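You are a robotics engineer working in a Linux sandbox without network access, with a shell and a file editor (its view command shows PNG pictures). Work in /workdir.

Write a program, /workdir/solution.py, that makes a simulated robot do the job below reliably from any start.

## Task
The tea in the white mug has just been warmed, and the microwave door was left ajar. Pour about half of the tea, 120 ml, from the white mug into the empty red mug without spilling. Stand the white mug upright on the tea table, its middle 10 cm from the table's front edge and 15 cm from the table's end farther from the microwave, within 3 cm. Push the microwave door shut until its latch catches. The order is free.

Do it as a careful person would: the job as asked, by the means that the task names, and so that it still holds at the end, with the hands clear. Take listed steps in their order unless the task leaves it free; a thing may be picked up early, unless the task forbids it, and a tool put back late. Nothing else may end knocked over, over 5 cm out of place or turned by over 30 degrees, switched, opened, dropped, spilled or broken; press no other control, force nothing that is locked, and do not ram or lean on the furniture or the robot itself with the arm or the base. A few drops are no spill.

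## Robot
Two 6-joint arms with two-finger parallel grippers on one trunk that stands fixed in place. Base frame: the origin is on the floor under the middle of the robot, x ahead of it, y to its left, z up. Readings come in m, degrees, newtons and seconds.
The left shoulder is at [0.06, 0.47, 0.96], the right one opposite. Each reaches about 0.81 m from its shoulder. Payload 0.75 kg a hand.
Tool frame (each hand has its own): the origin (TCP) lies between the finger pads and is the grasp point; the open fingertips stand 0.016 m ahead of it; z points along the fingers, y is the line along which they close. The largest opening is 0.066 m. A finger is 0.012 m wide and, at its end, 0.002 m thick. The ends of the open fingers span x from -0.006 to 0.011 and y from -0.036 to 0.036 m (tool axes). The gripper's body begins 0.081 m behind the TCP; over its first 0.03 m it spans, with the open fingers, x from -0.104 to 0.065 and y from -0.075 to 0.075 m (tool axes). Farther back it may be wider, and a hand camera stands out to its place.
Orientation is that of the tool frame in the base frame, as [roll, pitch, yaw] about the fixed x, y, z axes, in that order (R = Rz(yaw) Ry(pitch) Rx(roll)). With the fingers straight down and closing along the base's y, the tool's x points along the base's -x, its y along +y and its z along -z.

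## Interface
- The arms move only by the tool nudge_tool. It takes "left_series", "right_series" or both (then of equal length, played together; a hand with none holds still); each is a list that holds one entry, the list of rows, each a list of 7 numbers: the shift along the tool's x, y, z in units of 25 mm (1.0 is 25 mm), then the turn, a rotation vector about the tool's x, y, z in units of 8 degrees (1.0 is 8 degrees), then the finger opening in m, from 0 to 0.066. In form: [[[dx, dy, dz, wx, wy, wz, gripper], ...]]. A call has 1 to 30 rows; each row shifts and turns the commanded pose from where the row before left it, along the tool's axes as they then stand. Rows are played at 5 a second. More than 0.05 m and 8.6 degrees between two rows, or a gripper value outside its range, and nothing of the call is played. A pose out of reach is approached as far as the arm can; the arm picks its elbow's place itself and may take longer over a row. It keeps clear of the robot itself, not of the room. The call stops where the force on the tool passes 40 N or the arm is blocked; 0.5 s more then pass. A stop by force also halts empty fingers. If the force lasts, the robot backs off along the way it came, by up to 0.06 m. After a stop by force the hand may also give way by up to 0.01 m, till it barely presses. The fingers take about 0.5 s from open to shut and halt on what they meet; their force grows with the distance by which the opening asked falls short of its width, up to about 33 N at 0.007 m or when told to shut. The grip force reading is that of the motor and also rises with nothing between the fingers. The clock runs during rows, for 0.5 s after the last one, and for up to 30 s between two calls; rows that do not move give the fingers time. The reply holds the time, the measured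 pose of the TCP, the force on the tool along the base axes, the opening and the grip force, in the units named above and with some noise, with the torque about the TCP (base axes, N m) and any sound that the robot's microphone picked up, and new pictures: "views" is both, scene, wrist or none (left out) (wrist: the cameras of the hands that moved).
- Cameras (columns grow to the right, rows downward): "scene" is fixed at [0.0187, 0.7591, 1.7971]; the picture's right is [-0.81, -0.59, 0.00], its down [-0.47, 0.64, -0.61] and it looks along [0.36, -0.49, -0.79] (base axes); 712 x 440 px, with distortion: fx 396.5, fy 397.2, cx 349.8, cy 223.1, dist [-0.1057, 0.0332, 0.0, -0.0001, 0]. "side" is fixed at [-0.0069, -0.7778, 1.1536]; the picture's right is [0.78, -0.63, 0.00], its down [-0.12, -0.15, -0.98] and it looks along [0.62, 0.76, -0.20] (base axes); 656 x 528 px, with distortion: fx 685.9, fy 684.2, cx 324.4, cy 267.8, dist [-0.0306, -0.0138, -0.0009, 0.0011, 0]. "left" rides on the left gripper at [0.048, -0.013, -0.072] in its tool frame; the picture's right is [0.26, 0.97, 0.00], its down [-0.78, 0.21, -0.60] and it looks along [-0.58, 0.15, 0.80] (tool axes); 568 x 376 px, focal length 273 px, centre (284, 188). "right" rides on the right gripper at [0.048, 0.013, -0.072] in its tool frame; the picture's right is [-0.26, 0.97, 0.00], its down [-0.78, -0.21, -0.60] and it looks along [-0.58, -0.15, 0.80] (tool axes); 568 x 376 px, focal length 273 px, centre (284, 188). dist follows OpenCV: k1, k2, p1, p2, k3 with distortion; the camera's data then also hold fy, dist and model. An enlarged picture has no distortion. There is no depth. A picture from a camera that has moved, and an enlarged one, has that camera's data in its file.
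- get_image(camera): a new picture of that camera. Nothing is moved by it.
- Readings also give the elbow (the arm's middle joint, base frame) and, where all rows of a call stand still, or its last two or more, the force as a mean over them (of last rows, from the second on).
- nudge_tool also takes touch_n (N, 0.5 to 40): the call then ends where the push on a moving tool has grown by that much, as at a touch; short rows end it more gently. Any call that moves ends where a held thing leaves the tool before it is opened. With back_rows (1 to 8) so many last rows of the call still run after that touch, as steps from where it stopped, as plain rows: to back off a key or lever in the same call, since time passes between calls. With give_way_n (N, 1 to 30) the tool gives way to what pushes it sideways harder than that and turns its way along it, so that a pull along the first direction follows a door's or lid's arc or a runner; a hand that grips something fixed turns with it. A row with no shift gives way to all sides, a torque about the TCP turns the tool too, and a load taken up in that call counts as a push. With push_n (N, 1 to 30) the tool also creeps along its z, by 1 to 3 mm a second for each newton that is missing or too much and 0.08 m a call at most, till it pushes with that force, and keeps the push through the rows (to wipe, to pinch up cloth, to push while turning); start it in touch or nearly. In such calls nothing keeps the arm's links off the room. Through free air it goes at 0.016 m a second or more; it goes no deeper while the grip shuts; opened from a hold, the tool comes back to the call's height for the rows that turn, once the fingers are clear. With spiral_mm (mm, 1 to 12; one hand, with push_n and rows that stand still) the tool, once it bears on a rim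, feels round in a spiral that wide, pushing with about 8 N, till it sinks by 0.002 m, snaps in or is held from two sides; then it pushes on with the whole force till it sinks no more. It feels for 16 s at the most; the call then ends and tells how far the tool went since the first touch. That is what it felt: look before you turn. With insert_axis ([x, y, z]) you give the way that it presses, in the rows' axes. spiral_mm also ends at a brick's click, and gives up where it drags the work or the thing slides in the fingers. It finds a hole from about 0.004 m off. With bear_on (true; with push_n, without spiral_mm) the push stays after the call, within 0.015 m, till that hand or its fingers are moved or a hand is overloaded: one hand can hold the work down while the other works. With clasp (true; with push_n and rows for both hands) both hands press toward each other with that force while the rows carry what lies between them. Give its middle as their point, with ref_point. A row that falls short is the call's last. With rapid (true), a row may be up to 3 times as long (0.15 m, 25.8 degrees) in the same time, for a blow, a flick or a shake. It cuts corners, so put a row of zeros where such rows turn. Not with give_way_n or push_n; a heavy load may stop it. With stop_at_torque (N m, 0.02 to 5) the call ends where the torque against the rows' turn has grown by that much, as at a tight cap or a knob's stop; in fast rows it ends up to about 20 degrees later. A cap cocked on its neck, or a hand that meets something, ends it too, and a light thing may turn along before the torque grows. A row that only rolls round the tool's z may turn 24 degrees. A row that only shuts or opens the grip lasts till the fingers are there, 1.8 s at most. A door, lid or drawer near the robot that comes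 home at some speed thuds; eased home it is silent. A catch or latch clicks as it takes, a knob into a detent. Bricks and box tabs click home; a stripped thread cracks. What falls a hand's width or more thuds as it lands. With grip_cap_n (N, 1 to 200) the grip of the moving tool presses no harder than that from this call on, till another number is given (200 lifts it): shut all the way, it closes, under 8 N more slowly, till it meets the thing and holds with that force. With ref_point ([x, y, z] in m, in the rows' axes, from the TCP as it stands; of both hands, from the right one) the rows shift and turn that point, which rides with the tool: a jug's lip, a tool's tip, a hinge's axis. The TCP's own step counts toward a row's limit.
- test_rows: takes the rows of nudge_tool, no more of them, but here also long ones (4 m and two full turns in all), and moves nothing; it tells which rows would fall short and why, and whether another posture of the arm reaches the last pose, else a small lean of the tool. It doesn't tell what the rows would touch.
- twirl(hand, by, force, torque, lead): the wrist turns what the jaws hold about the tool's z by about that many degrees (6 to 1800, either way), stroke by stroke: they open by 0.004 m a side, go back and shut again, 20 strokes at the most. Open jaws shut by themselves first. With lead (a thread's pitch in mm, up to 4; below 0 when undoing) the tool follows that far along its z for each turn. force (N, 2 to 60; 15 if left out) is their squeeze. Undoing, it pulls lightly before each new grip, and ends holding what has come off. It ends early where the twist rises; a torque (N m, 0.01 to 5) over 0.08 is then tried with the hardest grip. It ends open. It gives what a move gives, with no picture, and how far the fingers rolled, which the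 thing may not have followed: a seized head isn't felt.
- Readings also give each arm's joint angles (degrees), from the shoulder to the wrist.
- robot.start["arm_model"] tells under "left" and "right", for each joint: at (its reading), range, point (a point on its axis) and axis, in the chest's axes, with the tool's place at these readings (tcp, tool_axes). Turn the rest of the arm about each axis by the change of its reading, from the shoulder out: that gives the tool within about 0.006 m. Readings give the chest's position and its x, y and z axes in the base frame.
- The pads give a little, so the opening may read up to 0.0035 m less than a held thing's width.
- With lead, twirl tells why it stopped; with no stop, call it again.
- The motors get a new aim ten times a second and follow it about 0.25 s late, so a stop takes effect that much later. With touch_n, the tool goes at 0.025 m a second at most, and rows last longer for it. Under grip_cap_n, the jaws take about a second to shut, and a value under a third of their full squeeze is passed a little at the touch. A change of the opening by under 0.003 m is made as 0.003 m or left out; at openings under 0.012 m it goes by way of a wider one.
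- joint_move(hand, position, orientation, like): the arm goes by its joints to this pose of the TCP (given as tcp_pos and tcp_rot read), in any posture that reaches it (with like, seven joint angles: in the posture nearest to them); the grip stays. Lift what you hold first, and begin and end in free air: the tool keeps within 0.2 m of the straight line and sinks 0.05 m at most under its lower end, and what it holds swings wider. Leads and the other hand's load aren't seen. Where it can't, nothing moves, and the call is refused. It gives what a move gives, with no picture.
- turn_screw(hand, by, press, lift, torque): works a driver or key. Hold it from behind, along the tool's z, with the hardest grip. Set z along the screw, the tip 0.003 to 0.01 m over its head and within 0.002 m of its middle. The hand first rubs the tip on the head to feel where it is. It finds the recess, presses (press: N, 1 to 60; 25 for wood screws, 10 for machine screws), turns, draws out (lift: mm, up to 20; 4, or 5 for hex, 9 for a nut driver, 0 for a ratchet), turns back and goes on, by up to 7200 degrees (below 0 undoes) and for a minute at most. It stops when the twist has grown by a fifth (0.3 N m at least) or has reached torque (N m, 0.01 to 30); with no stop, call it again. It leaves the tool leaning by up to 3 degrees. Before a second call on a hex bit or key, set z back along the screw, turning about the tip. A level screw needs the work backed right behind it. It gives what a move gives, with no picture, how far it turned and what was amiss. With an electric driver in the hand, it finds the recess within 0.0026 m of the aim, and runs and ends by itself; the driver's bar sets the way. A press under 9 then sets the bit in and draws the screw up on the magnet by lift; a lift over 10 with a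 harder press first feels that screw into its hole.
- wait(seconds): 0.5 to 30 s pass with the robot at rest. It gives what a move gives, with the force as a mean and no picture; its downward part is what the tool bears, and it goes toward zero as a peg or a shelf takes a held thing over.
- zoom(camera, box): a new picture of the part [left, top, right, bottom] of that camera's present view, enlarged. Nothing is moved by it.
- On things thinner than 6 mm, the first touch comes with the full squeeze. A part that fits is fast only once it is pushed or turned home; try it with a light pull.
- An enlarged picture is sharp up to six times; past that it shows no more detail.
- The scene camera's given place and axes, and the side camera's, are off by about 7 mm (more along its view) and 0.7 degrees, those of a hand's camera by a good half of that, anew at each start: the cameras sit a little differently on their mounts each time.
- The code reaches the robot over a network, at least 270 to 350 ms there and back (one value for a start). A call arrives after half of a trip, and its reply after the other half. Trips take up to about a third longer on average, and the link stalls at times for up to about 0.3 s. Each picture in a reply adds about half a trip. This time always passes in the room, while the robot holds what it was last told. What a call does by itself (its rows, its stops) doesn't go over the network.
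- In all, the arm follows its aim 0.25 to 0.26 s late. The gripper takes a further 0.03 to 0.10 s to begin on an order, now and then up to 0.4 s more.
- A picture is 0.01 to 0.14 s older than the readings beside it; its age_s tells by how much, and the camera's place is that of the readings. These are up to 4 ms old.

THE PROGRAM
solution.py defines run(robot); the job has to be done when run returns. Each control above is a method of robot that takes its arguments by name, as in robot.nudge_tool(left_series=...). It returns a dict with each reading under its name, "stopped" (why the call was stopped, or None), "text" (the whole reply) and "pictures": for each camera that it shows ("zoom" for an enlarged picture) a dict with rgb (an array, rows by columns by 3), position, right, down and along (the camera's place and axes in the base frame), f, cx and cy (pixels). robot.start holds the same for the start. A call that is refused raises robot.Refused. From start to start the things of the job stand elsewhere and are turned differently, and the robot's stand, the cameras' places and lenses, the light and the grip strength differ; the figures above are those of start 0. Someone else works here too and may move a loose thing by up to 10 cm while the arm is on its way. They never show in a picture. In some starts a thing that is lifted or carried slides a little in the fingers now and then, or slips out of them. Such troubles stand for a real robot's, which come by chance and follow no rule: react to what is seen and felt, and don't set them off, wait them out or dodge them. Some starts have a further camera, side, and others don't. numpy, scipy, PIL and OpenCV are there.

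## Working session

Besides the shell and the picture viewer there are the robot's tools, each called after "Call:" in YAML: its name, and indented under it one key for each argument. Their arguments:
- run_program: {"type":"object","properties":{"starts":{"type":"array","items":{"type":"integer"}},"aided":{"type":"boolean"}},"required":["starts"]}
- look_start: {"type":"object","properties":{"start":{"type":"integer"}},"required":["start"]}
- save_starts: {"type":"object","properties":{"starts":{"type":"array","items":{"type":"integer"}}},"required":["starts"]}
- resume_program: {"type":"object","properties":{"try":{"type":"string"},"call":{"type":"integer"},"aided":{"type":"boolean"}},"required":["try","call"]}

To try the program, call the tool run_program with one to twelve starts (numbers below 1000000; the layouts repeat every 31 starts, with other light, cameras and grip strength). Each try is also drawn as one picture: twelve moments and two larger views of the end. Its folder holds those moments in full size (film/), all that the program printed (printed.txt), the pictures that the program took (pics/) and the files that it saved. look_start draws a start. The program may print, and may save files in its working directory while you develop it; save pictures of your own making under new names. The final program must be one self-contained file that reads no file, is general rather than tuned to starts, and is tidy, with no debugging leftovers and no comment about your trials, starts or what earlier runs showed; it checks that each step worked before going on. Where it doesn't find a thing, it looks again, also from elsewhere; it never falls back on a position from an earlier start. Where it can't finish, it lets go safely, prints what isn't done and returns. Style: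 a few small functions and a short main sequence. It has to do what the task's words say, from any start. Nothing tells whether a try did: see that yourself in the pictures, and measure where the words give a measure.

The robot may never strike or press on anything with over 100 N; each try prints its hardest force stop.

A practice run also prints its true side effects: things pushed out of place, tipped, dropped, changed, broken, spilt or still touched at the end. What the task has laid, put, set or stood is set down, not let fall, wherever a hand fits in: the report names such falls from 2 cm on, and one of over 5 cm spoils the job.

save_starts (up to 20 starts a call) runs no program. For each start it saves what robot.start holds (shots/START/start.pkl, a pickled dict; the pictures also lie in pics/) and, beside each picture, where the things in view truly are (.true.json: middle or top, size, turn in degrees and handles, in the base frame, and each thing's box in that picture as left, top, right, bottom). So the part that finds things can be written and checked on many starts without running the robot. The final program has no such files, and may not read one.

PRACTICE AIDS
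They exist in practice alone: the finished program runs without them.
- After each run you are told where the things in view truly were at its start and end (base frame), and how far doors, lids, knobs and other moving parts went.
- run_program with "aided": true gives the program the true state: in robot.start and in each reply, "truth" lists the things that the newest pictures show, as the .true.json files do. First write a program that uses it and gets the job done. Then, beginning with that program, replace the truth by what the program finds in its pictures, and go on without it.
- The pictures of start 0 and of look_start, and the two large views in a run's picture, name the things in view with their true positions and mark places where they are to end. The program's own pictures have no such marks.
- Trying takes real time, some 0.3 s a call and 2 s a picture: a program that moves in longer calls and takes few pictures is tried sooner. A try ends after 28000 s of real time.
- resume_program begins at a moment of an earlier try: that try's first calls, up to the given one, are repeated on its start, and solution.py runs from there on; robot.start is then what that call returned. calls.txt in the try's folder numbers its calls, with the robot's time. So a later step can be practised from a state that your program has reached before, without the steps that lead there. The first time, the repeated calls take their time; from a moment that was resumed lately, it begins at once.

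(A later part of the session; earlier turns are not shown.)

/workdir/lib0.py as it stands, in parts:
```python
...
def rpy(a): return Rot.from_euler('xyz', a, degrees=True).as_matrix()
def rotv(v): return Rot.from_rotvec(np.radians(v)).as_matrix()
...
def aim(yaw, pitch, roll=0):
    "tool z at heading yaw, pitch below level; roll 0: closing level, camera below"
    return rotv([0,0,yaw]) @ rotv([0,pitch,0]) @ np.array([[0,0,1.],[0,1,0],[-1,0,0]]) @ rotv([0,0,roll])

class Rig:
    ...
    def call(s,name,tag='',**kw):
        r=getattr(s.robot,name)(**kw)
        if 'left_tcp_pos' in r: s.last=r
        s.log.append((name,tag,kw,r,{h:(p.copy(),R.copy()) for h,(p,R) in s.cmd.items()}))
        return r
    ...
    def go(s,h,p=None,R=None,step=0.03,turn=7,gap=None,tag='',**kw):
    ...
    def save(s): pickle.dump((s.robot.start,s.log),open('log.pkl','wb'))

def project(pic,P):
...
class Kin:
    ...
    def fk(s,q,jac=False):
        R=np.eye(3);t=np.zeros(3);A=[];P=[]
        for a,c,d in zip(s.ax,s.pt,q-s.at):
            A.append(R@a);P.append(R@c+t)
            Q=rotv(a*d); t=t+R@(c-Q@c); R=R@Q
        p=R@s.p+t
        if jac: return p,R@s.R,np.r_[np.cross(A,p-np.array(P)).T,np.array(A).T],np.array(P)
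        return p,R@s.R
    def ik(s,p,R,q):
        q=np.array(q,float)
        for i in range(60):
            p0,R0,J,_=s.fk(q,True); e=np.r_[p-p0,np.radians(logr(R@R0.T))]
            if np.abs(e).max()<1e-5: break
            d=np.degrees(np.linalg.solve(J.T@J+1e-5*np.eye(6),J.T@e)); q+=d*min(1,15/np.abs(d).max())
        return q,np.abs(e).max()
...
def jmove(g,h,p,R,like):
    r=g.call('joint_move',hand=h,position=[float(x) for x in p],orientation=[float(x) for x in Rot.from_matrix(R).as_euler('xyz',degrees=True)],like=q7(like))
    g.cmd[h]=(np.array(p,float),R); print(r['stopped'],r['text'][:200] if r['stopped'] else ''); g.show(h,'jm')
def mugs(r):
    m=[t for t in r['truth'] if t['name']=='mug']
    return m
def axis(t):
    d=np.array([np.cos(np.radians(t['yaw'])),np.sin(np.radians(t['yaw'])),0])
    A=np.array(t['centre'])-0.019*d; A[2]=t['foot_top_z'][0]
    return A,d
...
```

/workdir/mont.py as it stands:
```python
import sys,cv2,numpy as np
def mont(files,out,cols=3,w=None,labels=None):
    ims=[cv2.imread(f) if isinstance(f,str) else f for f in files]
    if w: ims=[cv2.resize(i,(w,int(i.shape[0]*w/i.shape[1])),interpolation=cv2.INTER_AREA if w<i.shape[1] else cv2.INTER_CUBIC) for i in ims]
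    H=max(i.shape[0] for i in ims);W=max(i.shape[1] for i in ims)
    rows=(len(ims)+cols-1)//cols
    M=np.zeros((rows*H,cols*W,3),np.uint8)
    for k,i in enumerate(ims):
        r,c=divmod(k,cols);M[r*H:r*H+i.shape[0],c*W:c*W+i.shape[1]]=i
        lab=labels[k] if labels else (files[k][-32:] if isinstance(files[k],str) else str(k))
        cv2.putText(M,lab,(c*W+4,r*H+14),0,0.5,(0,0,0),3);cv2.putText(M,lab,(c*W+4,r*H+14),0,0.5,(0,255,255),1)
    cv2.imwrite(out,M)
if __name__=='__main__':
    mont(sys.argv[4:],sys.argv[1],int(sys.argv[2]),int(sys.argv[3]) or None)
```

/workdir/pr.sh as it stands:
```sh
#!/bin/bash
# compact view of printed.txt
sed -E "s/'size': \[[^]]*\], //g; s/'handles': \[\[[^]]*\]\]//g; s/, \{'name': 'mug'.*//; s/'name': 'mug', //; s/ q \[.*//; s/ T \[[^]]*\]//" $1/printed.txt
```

```bash
cd /workdir; R=$(ls -d runs/* | tail -1); ./pr.sh $R | grep -v -E "^(pre|back|open)" | sed -E 's/cmd \[[^]]*\]//'; python3 mont.py v/a.png 5 380 $(ls $R/pics/*zoom*.png)
```

```text
 t=3.7 right  err [-1.5  1.  -3.8] mm [ 0.8  0.1 -0. ] deg F [-12.7, 3.8, -12.5] gap 0.0661 0.1
[  -3.1675   21.9983  102.8521 -292.5689   78.4151  236.7164] 3.908383783279845e-09
None 
jm t=8.6 left  err [-2.5 -0.7 -5.2] mm [0.1 0.8 0.3] deg F [-15.7, -2.2, 0.8] gap 0.0661 0.0
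===== 25 0.072 0.053 0 0.0
at t=16.2 left  err [-4.3     2.9538 -4.1927] mm [ 0.5  0.9 -0.3] deg F [-12.0, 3.6, 6.5] gap 0.026 0.2
at t=17.2 left  err [-4.4     2.8538 -4.1927] mm [ 0.5  1.  -0.3] deg F [-13.6, 4.2, 5.4] gap 0.026 0.0
shut t=18.6 left  err [-3.      1.7538 -4.1927] mm [ 0.4  0.6 -0.1] deg F [-6.2, 2.5, 5.5] gap 0.0098 24.9
   MUG [0.53, 0.212, 0.827] -180.0 0 [0.78, 0.875]
lift t=22.2 left  err [ -4.8      3.0538 -30.7927] mm [1.3 3.8 0.6] deg F [17.0, -4.0, -15.7] gap 0.009 24.8
   MUG [0.526, 0.22, 0.846] -173.0 10 [0.787, 0.904]
lift t=24.7 left  err [ -6.       2.8538 -32.9927] mm [1.5 4.4 0.6] deg F [5.2, -1.6, -14.9] gap 0.009 24.8
   MUG [0.524, 0.22, 0.873] -173.0 11 [0.814, 0.932]
roll t=27.1 left  err [ -5.3      1.8538 -12.6927] mm [1.  1.8 0.2] deg F [-17.4, 2.1, -0.5] gap 0.009 25.1
   MUG [0.521, 0.219, 0.883] -174.0 20 [0.815, 0.952]
unroll t=34.2 left  err [ -4.9      3.1538 -30.0927] mm [1.3 4.8 0.2] deg F [18.8, -3.5, -14.5] gap 0.009 25.6
   MUG [0.528, 0.22, 0.885] -174.0 8 [0.829, 0.941]
down t=38.8 left  err [-5.9     2.3538 -7.6927] mm [0.6 2.5 0.2] deg F [-3.1, 1.9, 3.3] gap 0.009 25.2
   MUG [0.533, 0.223, 0.827] -165.0 0 [0.78, 0.875]
===== 25 0.071 0.05 0 0.01
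at t=47.9 left  err [-5.2957  2.9959 -3.7833] mm [ 0.4  0.9 -0.4] deg F [-12.7, 4.9, 6.9] gap 0.0258 0.0
at t=49.0 left  err [-3.4132  3.0088 -2.8571] mm [0.6 0.7 0. ] deg F [-11.0, 4.2, 6.9] gap 0.026 0.0
shut t=50.4 left  err [-2.8132  2.1088 -2.1571] mm [ 0.5 -0.4 -0.4] deg F [-8.0, 0.8, 7.3] gap 0.0154 24.7
   MUG [0.532, 0.214, 0.828] -157.0 0 [0.78, 0.876]
lift t=53.9 left  err [ -2.9132   3.4088 -20.1571] mm [ 0.5  1.8 -0. ] deg F [14.3, -2.4, -12.1] gap 0.0098 24.7
   MUG [0.53, 0.213, 0.841] -158.0 20 [0.774, 0.909]
lift t=56.5 left  err [ -5.7132   3.3088 -28.8571] mm [0.8 3.9 0.2] deg F [13.3, -2.6, -16.0] gap 0.0098 25.0
   MUG [0.525, 0.213, 0.86] -158.0 24 [0.789, 0.93]
down t=61.0 left  err [-5.3132 -0.7912  2.7429] mm [ 0.3 -1.4 -1.3] deg F [-13.2, 1.9, 11.8] gap 0.0134 25.3
   MUG [0.531, 0.211, 0.827] -156.0 0 [0.78, 0.875]
===== 25 0.069 0.042 20 0.005
at t=71.4 left  err [-5.8107  3.9317 -4.5562] mm [ 0.7 -2.1 -1.7] deg F [-11.4, 5.9, 7.1] gap 0.026 0.1
at t=72.5 left  err [-5.2368  3.4144 -4.6705] mm [ 0.8 -1.7 -1.7] deg F [-10.3, 4.1, 8.0] gap 0.0263 0.0
shut t=73.9 left  err [-4.6368  3.3144 -4.4705] mm [ 1.  -2.6 -1.9] deg F [-8.4, 4.7, 9.8] gap 0.0101 24.8
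   MUG [0.532, 0.208, 0.828] -152.0 0 [0.78, 0.875]
lift t=77.4 left  err [ -8.6368   4.9144 -29.0705] mm [ 1.1  0.8 -1.1] deg F [13.2, -4.3, -19.3] gap 0.009 25.3
   MUG [0.527, 0.211, 0.843] -150.0 11 [0.784, 0.902]
lift t=80.0 left  err [ -8.4368   4.2144 -29.4705] mm [ 1.1  0.8 -1.3] deg F [14.7, -5.3, -18.3] gap 0.009 25.1
   MUG [0.527, 0.21, 0.873] -150.0 12 [0.814, 0.931]
roll t=82.3 left  err [-12.6368   5.7144 -30.1705] mm [ 1.8  1.2 -1.2] deg F [-4.2, 0.0, -12.2] gap 0.0092 25.2
   MUG [0.52, 0.21, 0.863] -149.0 25 [0.795, 0.931]
unroll t=89.4 left  err [ -7.2368   5.6144 -27.2705] mm [ 1.4  1.1 -1.1] deg F [12.8, -4.8, -13.1] gap 0.0092 25.3
   MUG [0.529, 0.213, 0.885] -149.0 2 [0.836, 0.934]
down t=94.0 left  err [-5.7368  2.7144 -5.6705] mm [ 0.7 -1.3 -1.7] deg F [-10.3, 5.3, 9.3] gap 0.009 25.3
   MUG [0.532, 0.212, 0.827] -146.0 0 [0.78, 0.875]
===== 25 0.065 0.034 35 0.003
at t=105.5 left  err [-5.5858  3.7093 -3.674 ] mm [ 0.7 -2.3 -1.9] deg F [-11.2, 6.2, 7.3] gap 0.0263 0.6
at t=106.6 left  err [-5.2734  3.4797 -4.1355] mm [ 0.7 -1.8 -1.9] deg F [-9.1, 5.4, 9.2] gap 0.026 0.1
shut t=108.0 left  err [-4.3734  3.0797 -4.4355] mm [ 0.9 -2.1 -1.8] deg F [-11.4, 6.3, 8.2] gap 0.0098 25.0
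   MUG [0.535, 0.211, 0.828] -142.0 0 [0.78, 0.876]
lift t=111.5 left  err [ -7.7734   6.7797 -30.1355] mm [ 1.5  0.8 -1. ] deg F [10.9, -6.6, -20.4] gap 0.0095 25.1
   MUG [0.533, 0.215, 0.846] -143.0 8 [0.791, 0.901]
lift t=114.0 left  err [ -7.8734   5.6797 -30.3355] mm [ 1.6  0.8 -0.9] deg F [11.7, -6.9, -18.7] gap 0.0095 24.6
   MUG [0.533, 0.214, 0.876] -143.0 8 [0.821, 0.932]
roll t=116.6 left  err [-14.2734   6.3797 -35.2355] mm [ 1.8  1.7 -1.4] deg F [-2.1, 0.8, -18.4] gap 0.0095 24.8
   MUG [0.527, 0.212, 0.859] -143.0 26 [0.789, 0.928]
unroll t=123.7 left  err [ -5.8734   4.9797 -13.9355] mm [ 0.5 -0.2 -0.9] deg F [7.7, -3.1, -1.7] gap 0.0095 25.0
   MUG [0.534, 0.214, 0.899] -143.0 1 [0.85, 0.947]
down t=128.3 left  err [-6.1734  4.3797 -6.0355] mm [ 0.6 -1.3 -1.4] deg F [-9.8, 5.3, 10.0] gap 0.0095 25.1
   MUG [0.535, 0.214, 0.827] -142.0 0 [0.78, 0.875]
```

View /workdir/v/a.png

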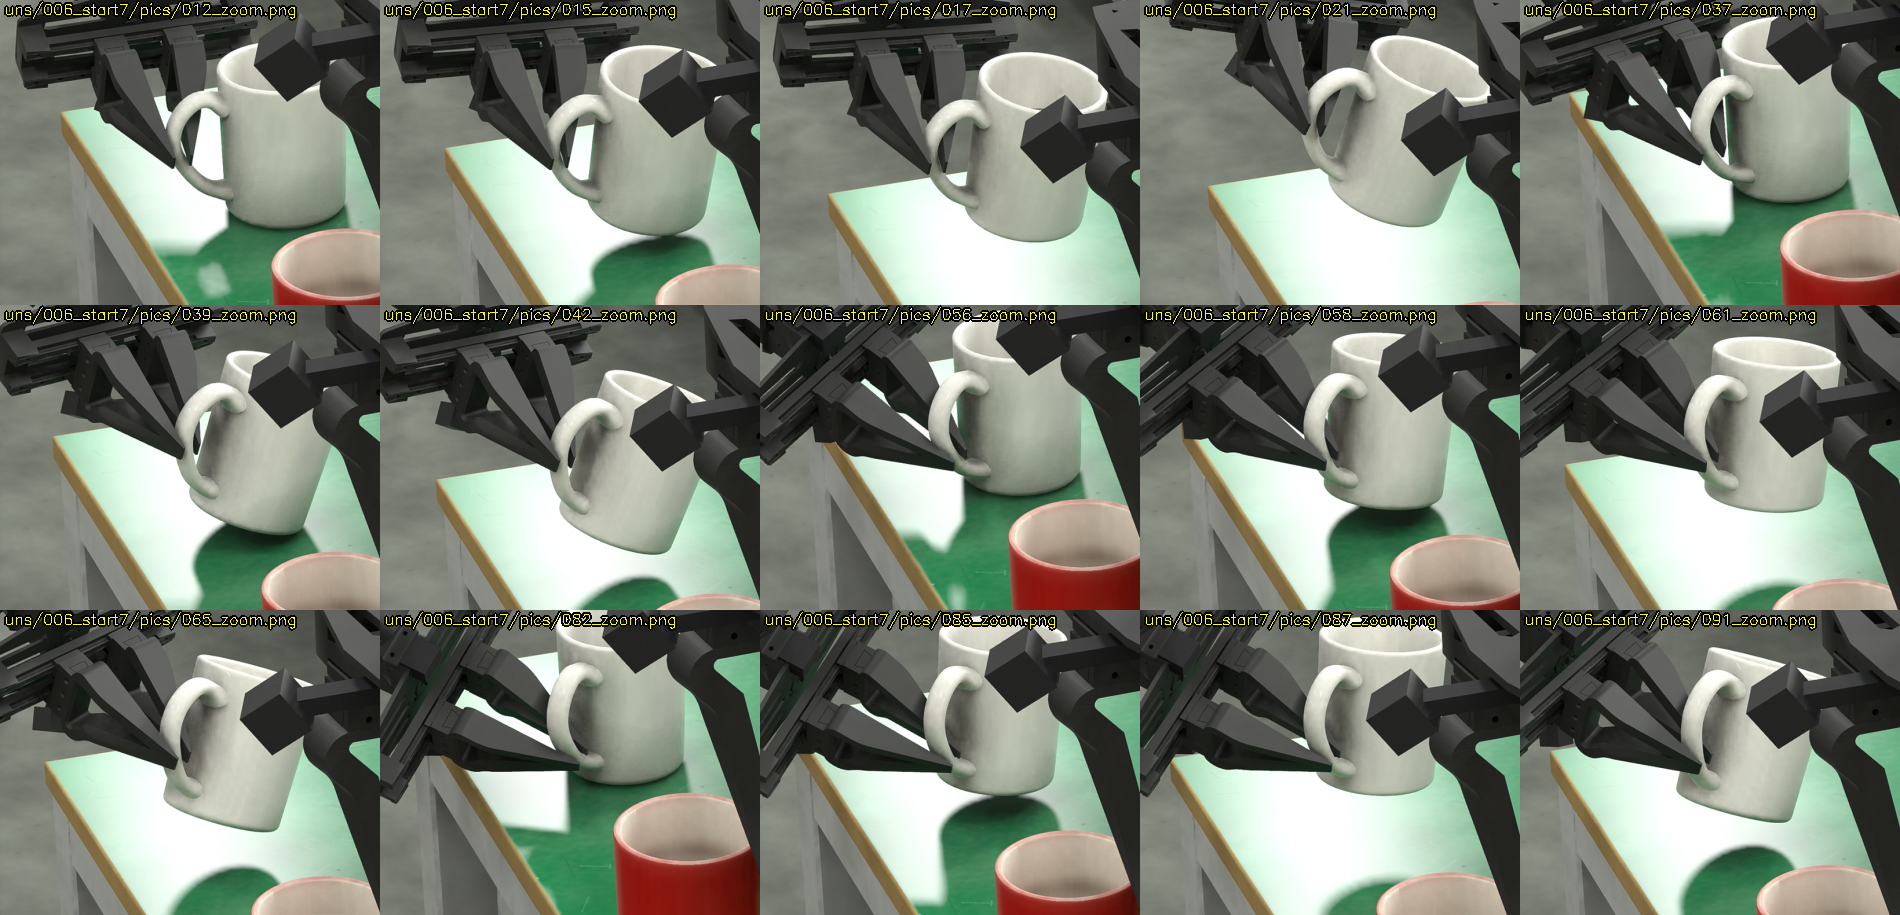

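```bash
cd /workdir; R=$(ls -d runs/* | tail -1); python3 mont.py v/a.png 4 480 $(ls $R/pics/*left*.png | tail -n +2); grep -E "^(jm|pre|lift|roll)" $R/printed.txt | sed -E 's/.*q \[/q [/' | sed -n '1p;4p;6p;7p;20p;24p;25p'
```

```text
q [-3.1, 22.1, 0.0, 103.8, -112.4, -78.0, 56.6]
q [4.3, 36.7, 0.0, 102.6, -103.7, -68.2, 44.0]
q [10.5, 32.9, 0.0, 101.0, -103.4, -65.6, 54.7]
q [10.2, 33.4, 0.0, 95.9, -107.5, -71.9, 70.5]
q [28.9, 31.4, 0.0, 123.1, -16.3, -42.2, -28.8]
```

View /workdir/v/a.png

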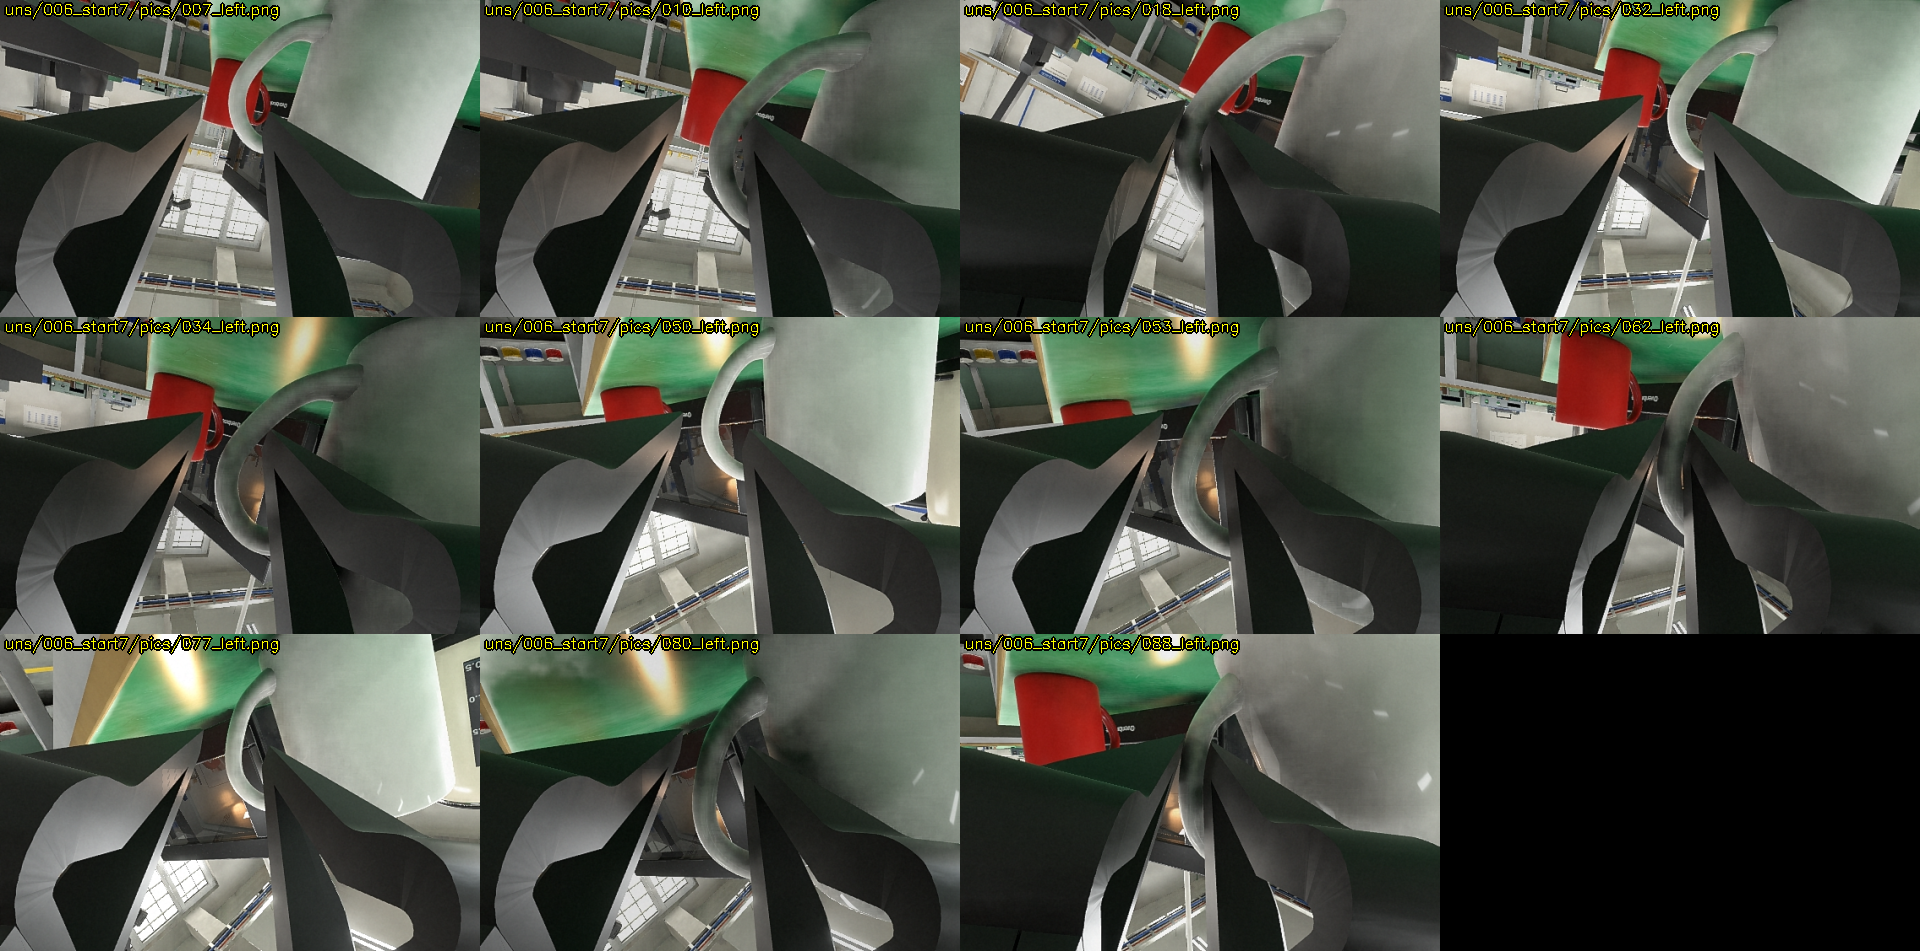

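```bash
cd /workdir; cat > an3.py <<'E'
from lib0 import *
import sys
np.set_printoptions(precision=2, suppress=True, linewidth=220,formatter={'float':lambda x:'%6.2f'%x})
st,log=pickle.load(open(sys.argv[1]+'/log.pkl','rb'))
K=Kin(st,'left'); qp=None
for name,tag,kw,r,cmd in log[:int(sys.argv[2])]:
    if name not in('nudge_tool','joint_move') : continue
    q=np.delete(r['left_joint angles'],2)
    qm,_=K.ik(np.array(r['left_tcp_pos']),rpy(r['left_tcp_rot']),q)
    qc,_=K.ik(*cmd['left'],q)
    J=K.fk(q,True)[2]; tau=J.T@np.r_[r['left_force'],r['left_torque']]
    print('%-8s'%tag,'dq',q-qp if qp is not None else q*0,'lag',qc-q,'tau',tau); qp=q
E
python3 an3.py runs/006_start7 45
```

```text
         dq [ -0.00   0.00   0.00  -0.00   0.00  -0.00] lag [ -0.03  -0.05   0.02   0.04  -0.01   0.04] tau [ -0.01  -0.04  -0.01   0.03  -0.07  -0.03]
         dq [ 33.70  19.50  18.30 -112.30 -172.20  93.40] lag [-33.74 -19.53 -18.33 -67.66 -16.21  86.63] tau [  2.95  -0.39   3.78  -1.30  -2.31   0.06]
pre      dq [  7.30  14.40  -0.50   7.60   9.00 -11.70] lag [  0.10   0.03  -0.61   0.81   0.41  -0.56] tau [  2.24  -1.14   3.10  -1.28  -2.96   0.00]
pre fix  dq [  0.10   0.20  -0.30   1.10   0.90  -0.90] lag [  0.09  -0.19  -0.90   0.44  -0.16  -0.18] tau [  1.95  -0.19   3.41  -1.60  -2.38  -0.05]
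pre fix  dq [  0.00   0.00  -0.40   0.00  -0.10   0.00] lag [  0.08  -0.42  -0.71   0.22  -0.49   0.08] tau [  2.07   0.05   3.27  -1.30  -1.67   0.00]
at       dq [  5.90   2.90  -1.50   4.50   3.60  -0.80] lag [  0.21  -0.02  -0.64   0.75   0.14  -0.30] tau [  1.90  -1.35   2.59  -1.15  -2.67  -0.02]
at       dq [  0.20   0.70  -0.40   0.30   0.10  -0.20] lag [  0.20  -0.13  -0.56   0.72   0.20  -0.38] tau [  2.11  -0.63   3.35  -1.54  -2.72  -0.06]
shut     dq [  0.10   0.00   0.00   0.40   0.20  -0.30] lag [  0.10  -0.13  -0.56   0.32   0.00  -0.08] tau [  0.77  -1.66   0.91  -0.41  -1.67  -0.02]
lift     dq [  0.00  -3.70   0.20  -2.90  -0.30   7.40] lag [  0.10  -3.29  -0.30   0.25  -0.77  -0.51] tau [ -3.10   5.60  -1.54   0.61   4.54   0.29]
lift     dq [  0.00  -3.70   0.10  -2.00  -1.00   4.60] lag [  0.10  -3.34  -0.86   0.40  -0.66  -0.59] tau [ -1.09   6.56   2.20  -1.02   2.76   0.28]
roll     dq [ -0.30   0.50  -5.10  -4.10  -6.30  15.80] lag [ -0.07  -0.70  -1.18   0.48  -0.43  -0.35] tau [  3.21   1.33   5.03  -1.78  -2.48   0.29]
unroll   dq [  0.60  -2.40   8.40   8.20   9.60 -28.60] lag [  0.20  -3.40  -0.02   1.03   0.08  -1.63] tau [ -2.98   5.74  -1.57   0.48   3.74   0.27]
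down     dq [  0.10   8.00   0.60   6.10   1.20 -12.40] lag [  0.10  -0.35  -0.71   0.83  -0.10  -1.63] tau [  0.37  -0.71   0.73  -0.23  -1.23   0.26]
open     dq [  0.00   0.10   0.00   0.50   0.00  -1.60] lag [  0.10  -0.45  -0.71   0.33  -0.10  -0.02] tau [ -0.01  -1.03  -0.31   0.04  -0.73  -0.04]
back     dq [ -6.00  -2.10   1.60  -5.20  -3.50   1.20] lag [ -0.14  -2.20  -0.29  -0.13  -0.60   0.42] tau [ -1.99   2.67  -2.32   1.00   3.22   0.01]
pre      dq [  2.60  -3.20   9.10  11.90   7.50   7.00] lag [  0.35  -2.08   0.05   0.66   0.22   0.24] tau [ -2.57   3.26  -2.06   0.79   2.56  -0.09]
pre fix  dq [  0.50  -2.20   0.10   0.50   0.40   0.60] lag [  0.17  -1.96  -0.15   0.67   0.14  -0.02] tau [ -2.12   3.13  -1.46   0.51   2.11  -0.11]
at       dq [  6.00   3.40  -4.60   5.30   3.40  -0.40] lag [  0.22   0.15  -0.89   0.79   0.13  -0.38] tau [  1.66  -1.74   2.64  -1.25  -2.18  -0.09]
at       dq [  0.10   2.00  -0.50   1.60   0.10  -2.20] lag [  0.25   0.22  -0.75   0.56  -0.23  -0.30] tau [  1.24  -1.62   2.34  -1.09  -1.48  -0.02]
shut     dq [  0.10   0.10  -0.10   0.40  -0.20  -1.30] lag [  0.15   0.12  -0.65   0.16  -0.03   1.00] tau [  1.52  -2.68   0.60  -0.53  -1.17  -0.31]
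lift     dq [ -0.20  -5.10   0.20  -4.80   0.80   8.80] lag [  0.34  -2.42  -0.10  -0.20   0.29   0.73] tau [ -2.62   4.16  -1.59   0.77   2.53  -0.06]
lift     dq [  0.10  -3.60   0.20  -3.90   0.50   6.90] lag [  0.24  -3.05  -0.60   0.19   0.19  -0.45] tau [ -2.32   6.73   0.42   0.23   2.87   0.31]
down     dq [  0.40   8.00  -0.20   8.40  -1.70 -16.20] lag [ -0.15   0.82  -0.85   0.46   0.37   1.50] tau [  2.80  -4.41   0.99  -1.02  -2.57  -0.53]
open     dq [  0.00   0.10   0.00   0.00   0.00  -1.00] lag [ -0.15   0.72  -0.85   0.46   0.37   2.50] tau [ -0.42  -0.21  -1.02   0.23   0.32  -0.12]
back     dq [ -6.60  -2.10   4.60  -4.70  -3.50  -0.90] lag [  0.35  -2.66  -0.04  -0.38   0.60   4.13] tau [ -1.71   3.85  -1.45   0.79   3.05   0.02]
pre      dq [  7.70  -2.40  12.10  31.20   4.80 -35.60] lag [  1.14  -3.21   0.32   1.29   2.62   2.91] tau [ -1.60   4.49  -0.65   0.61   1.94  -0.07]
pre fix  dq [  1.40  -3.30   0.70   2.20   2.70   1.80] lag [  0.88  -3.00  -0.40   0.25   2.77   4.07] tau [ -1.86   4.06  -0.87   0.58   1.81  -0.17]
at       dq [  4.90   4.50  -8.20   4.10   3.40   0.60] lag [  0.65  -0.51  -1.21   0.25   2.33   3.51] tau [  0.98  -2.31   2.00  -0.88  -1.30  -0.14]
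at       dq [  0.00   2.30  -0.70   1.00  -0.70  -1.30] lag [  0.61  -0.44  -1.06   0.51   1.72   3.00] tau [  1.14  -2.16   1.95  -0.81  -0.67  -0.08]
shut     dq [  0.00   0.30  -0.20   0.30  -0.40  -1.10] lag [  0.61  -0.74  -0.86   0.21   2.12   4.10] tau [  0.23  -3.37   0.81  -0.44  -0.81  -0.24]
```

```bash
cd /workdir; cat >> lib0.py <<'E'

def wrap_ik(K,p,R,seeds):
    best=None
    for s in seeds:
        q,e=K.ik(np.array(p,float),R,s); q=(q+180)%360-180
        m=np.minimum(q-K.rng[:,0],K.rng[:,1]-q).min()
        if e<1e-3 and m>0: return q
    return None
def safe_jmove(g,h,p,R,branch=1):
    K=Kin(g.robot.start,h); q0=np.delete(g.last[h+'_joint angles'],2)
    seeds=[[q0[0],20,90,a,branch*70,b] for a in(0,90,-90,170) for b in (0,90,-90,170)]
    sol=[]
    for s in seeds:
        q=wrap_ik(K,p,R,[s])
        if q is not None and np.sign(q[4])==branch: sol.append(q); break
    if not sol: print('no ik',h,p); return False
    try: jmove(g,h,p,R,sol[0])
    except g.robot.Refused as e: print('refused',e); return False
    return True
E
cat > e5.py <<'E'
def run(robot):
    g=Rig(robot)
    try:
        ms=mugs(g.call('get_image',camera='scene')); ms=mugs(robot.start)
        A,d=axis(ms[0]); B,_=axis(ms[1])
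        g.go('right',[0.33,-0.35,1.15],aim(0,90),views='wrist',tag='r1')
        for y,yaw in((0.05,0),(0.35,0)):
            g.go('left',[0.33,y,1.15],aim(yaw,90),views='wrist',tag='s')
        g.go('left',[0.42,0.45,1.0],aim(0,90),views='wrist',tag='corner')
        g.go('left',[0.46,A[1]+0.12,1.02],aim(-60,90),views='wrist',tag='over')
        g.go('left',[0.46,A[1]+0.08,0.98],aim(-75,75),views='wrist',tag='over')
        R=rotv([0,-25,0])@aim(-90,25); P=A+d*0.068+[0,0,0.04]
        if safe_jmove(g,'left',P-R[:,2]*0.13+[0,0,0.08],R,-1):
            for s in (0.14,0.09,0.05):
                g.go('left',P-R[:,2]*s,R,views='wrist',tag='pre',gap=0.066)
            g.go('left',P-R[:,2]*0.045,R,views='wrist',tag='pre',gap=0.026)
            g.go('left',P-R[:,2]*0.15+[0,0,0.1],R,tag='up')
        g.go('right',[0.36,-0.15,1.12],aim(0,90),views='wrist',tag='r2')
        g.go('right',[0.36,-0.15,1.05],aim(20,60),views='wrist',tag='r3')
        az=np.degrees(np.arctan2(B[1]+0.47,B[0]-0.06)); u=np.array([np.cos(np.radians(az)),np.sin(np.radians(az)),0])
        for roll in (150,-150):
            if safe_jmove(g,'right',B-u*0.10+[-0.03,0,0.28],aim(az,40,roll),1):
                r=g.call('get_image',camera='right'); pic=r['pictures']['right']; uv=project(pic,B+[0,0,0.07])[0]
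                g.call('zoom',camera='right',box=[int(max(0,uv[0]-100)),int(max(0,uv[1]-66)),int(min(568,uv[0]+100)),int(min(376,uv[1]+66))])
                break
    finally:
        g.save()
E
cat lib0.py e5.py > solution.py
```

```text
(no output)
```

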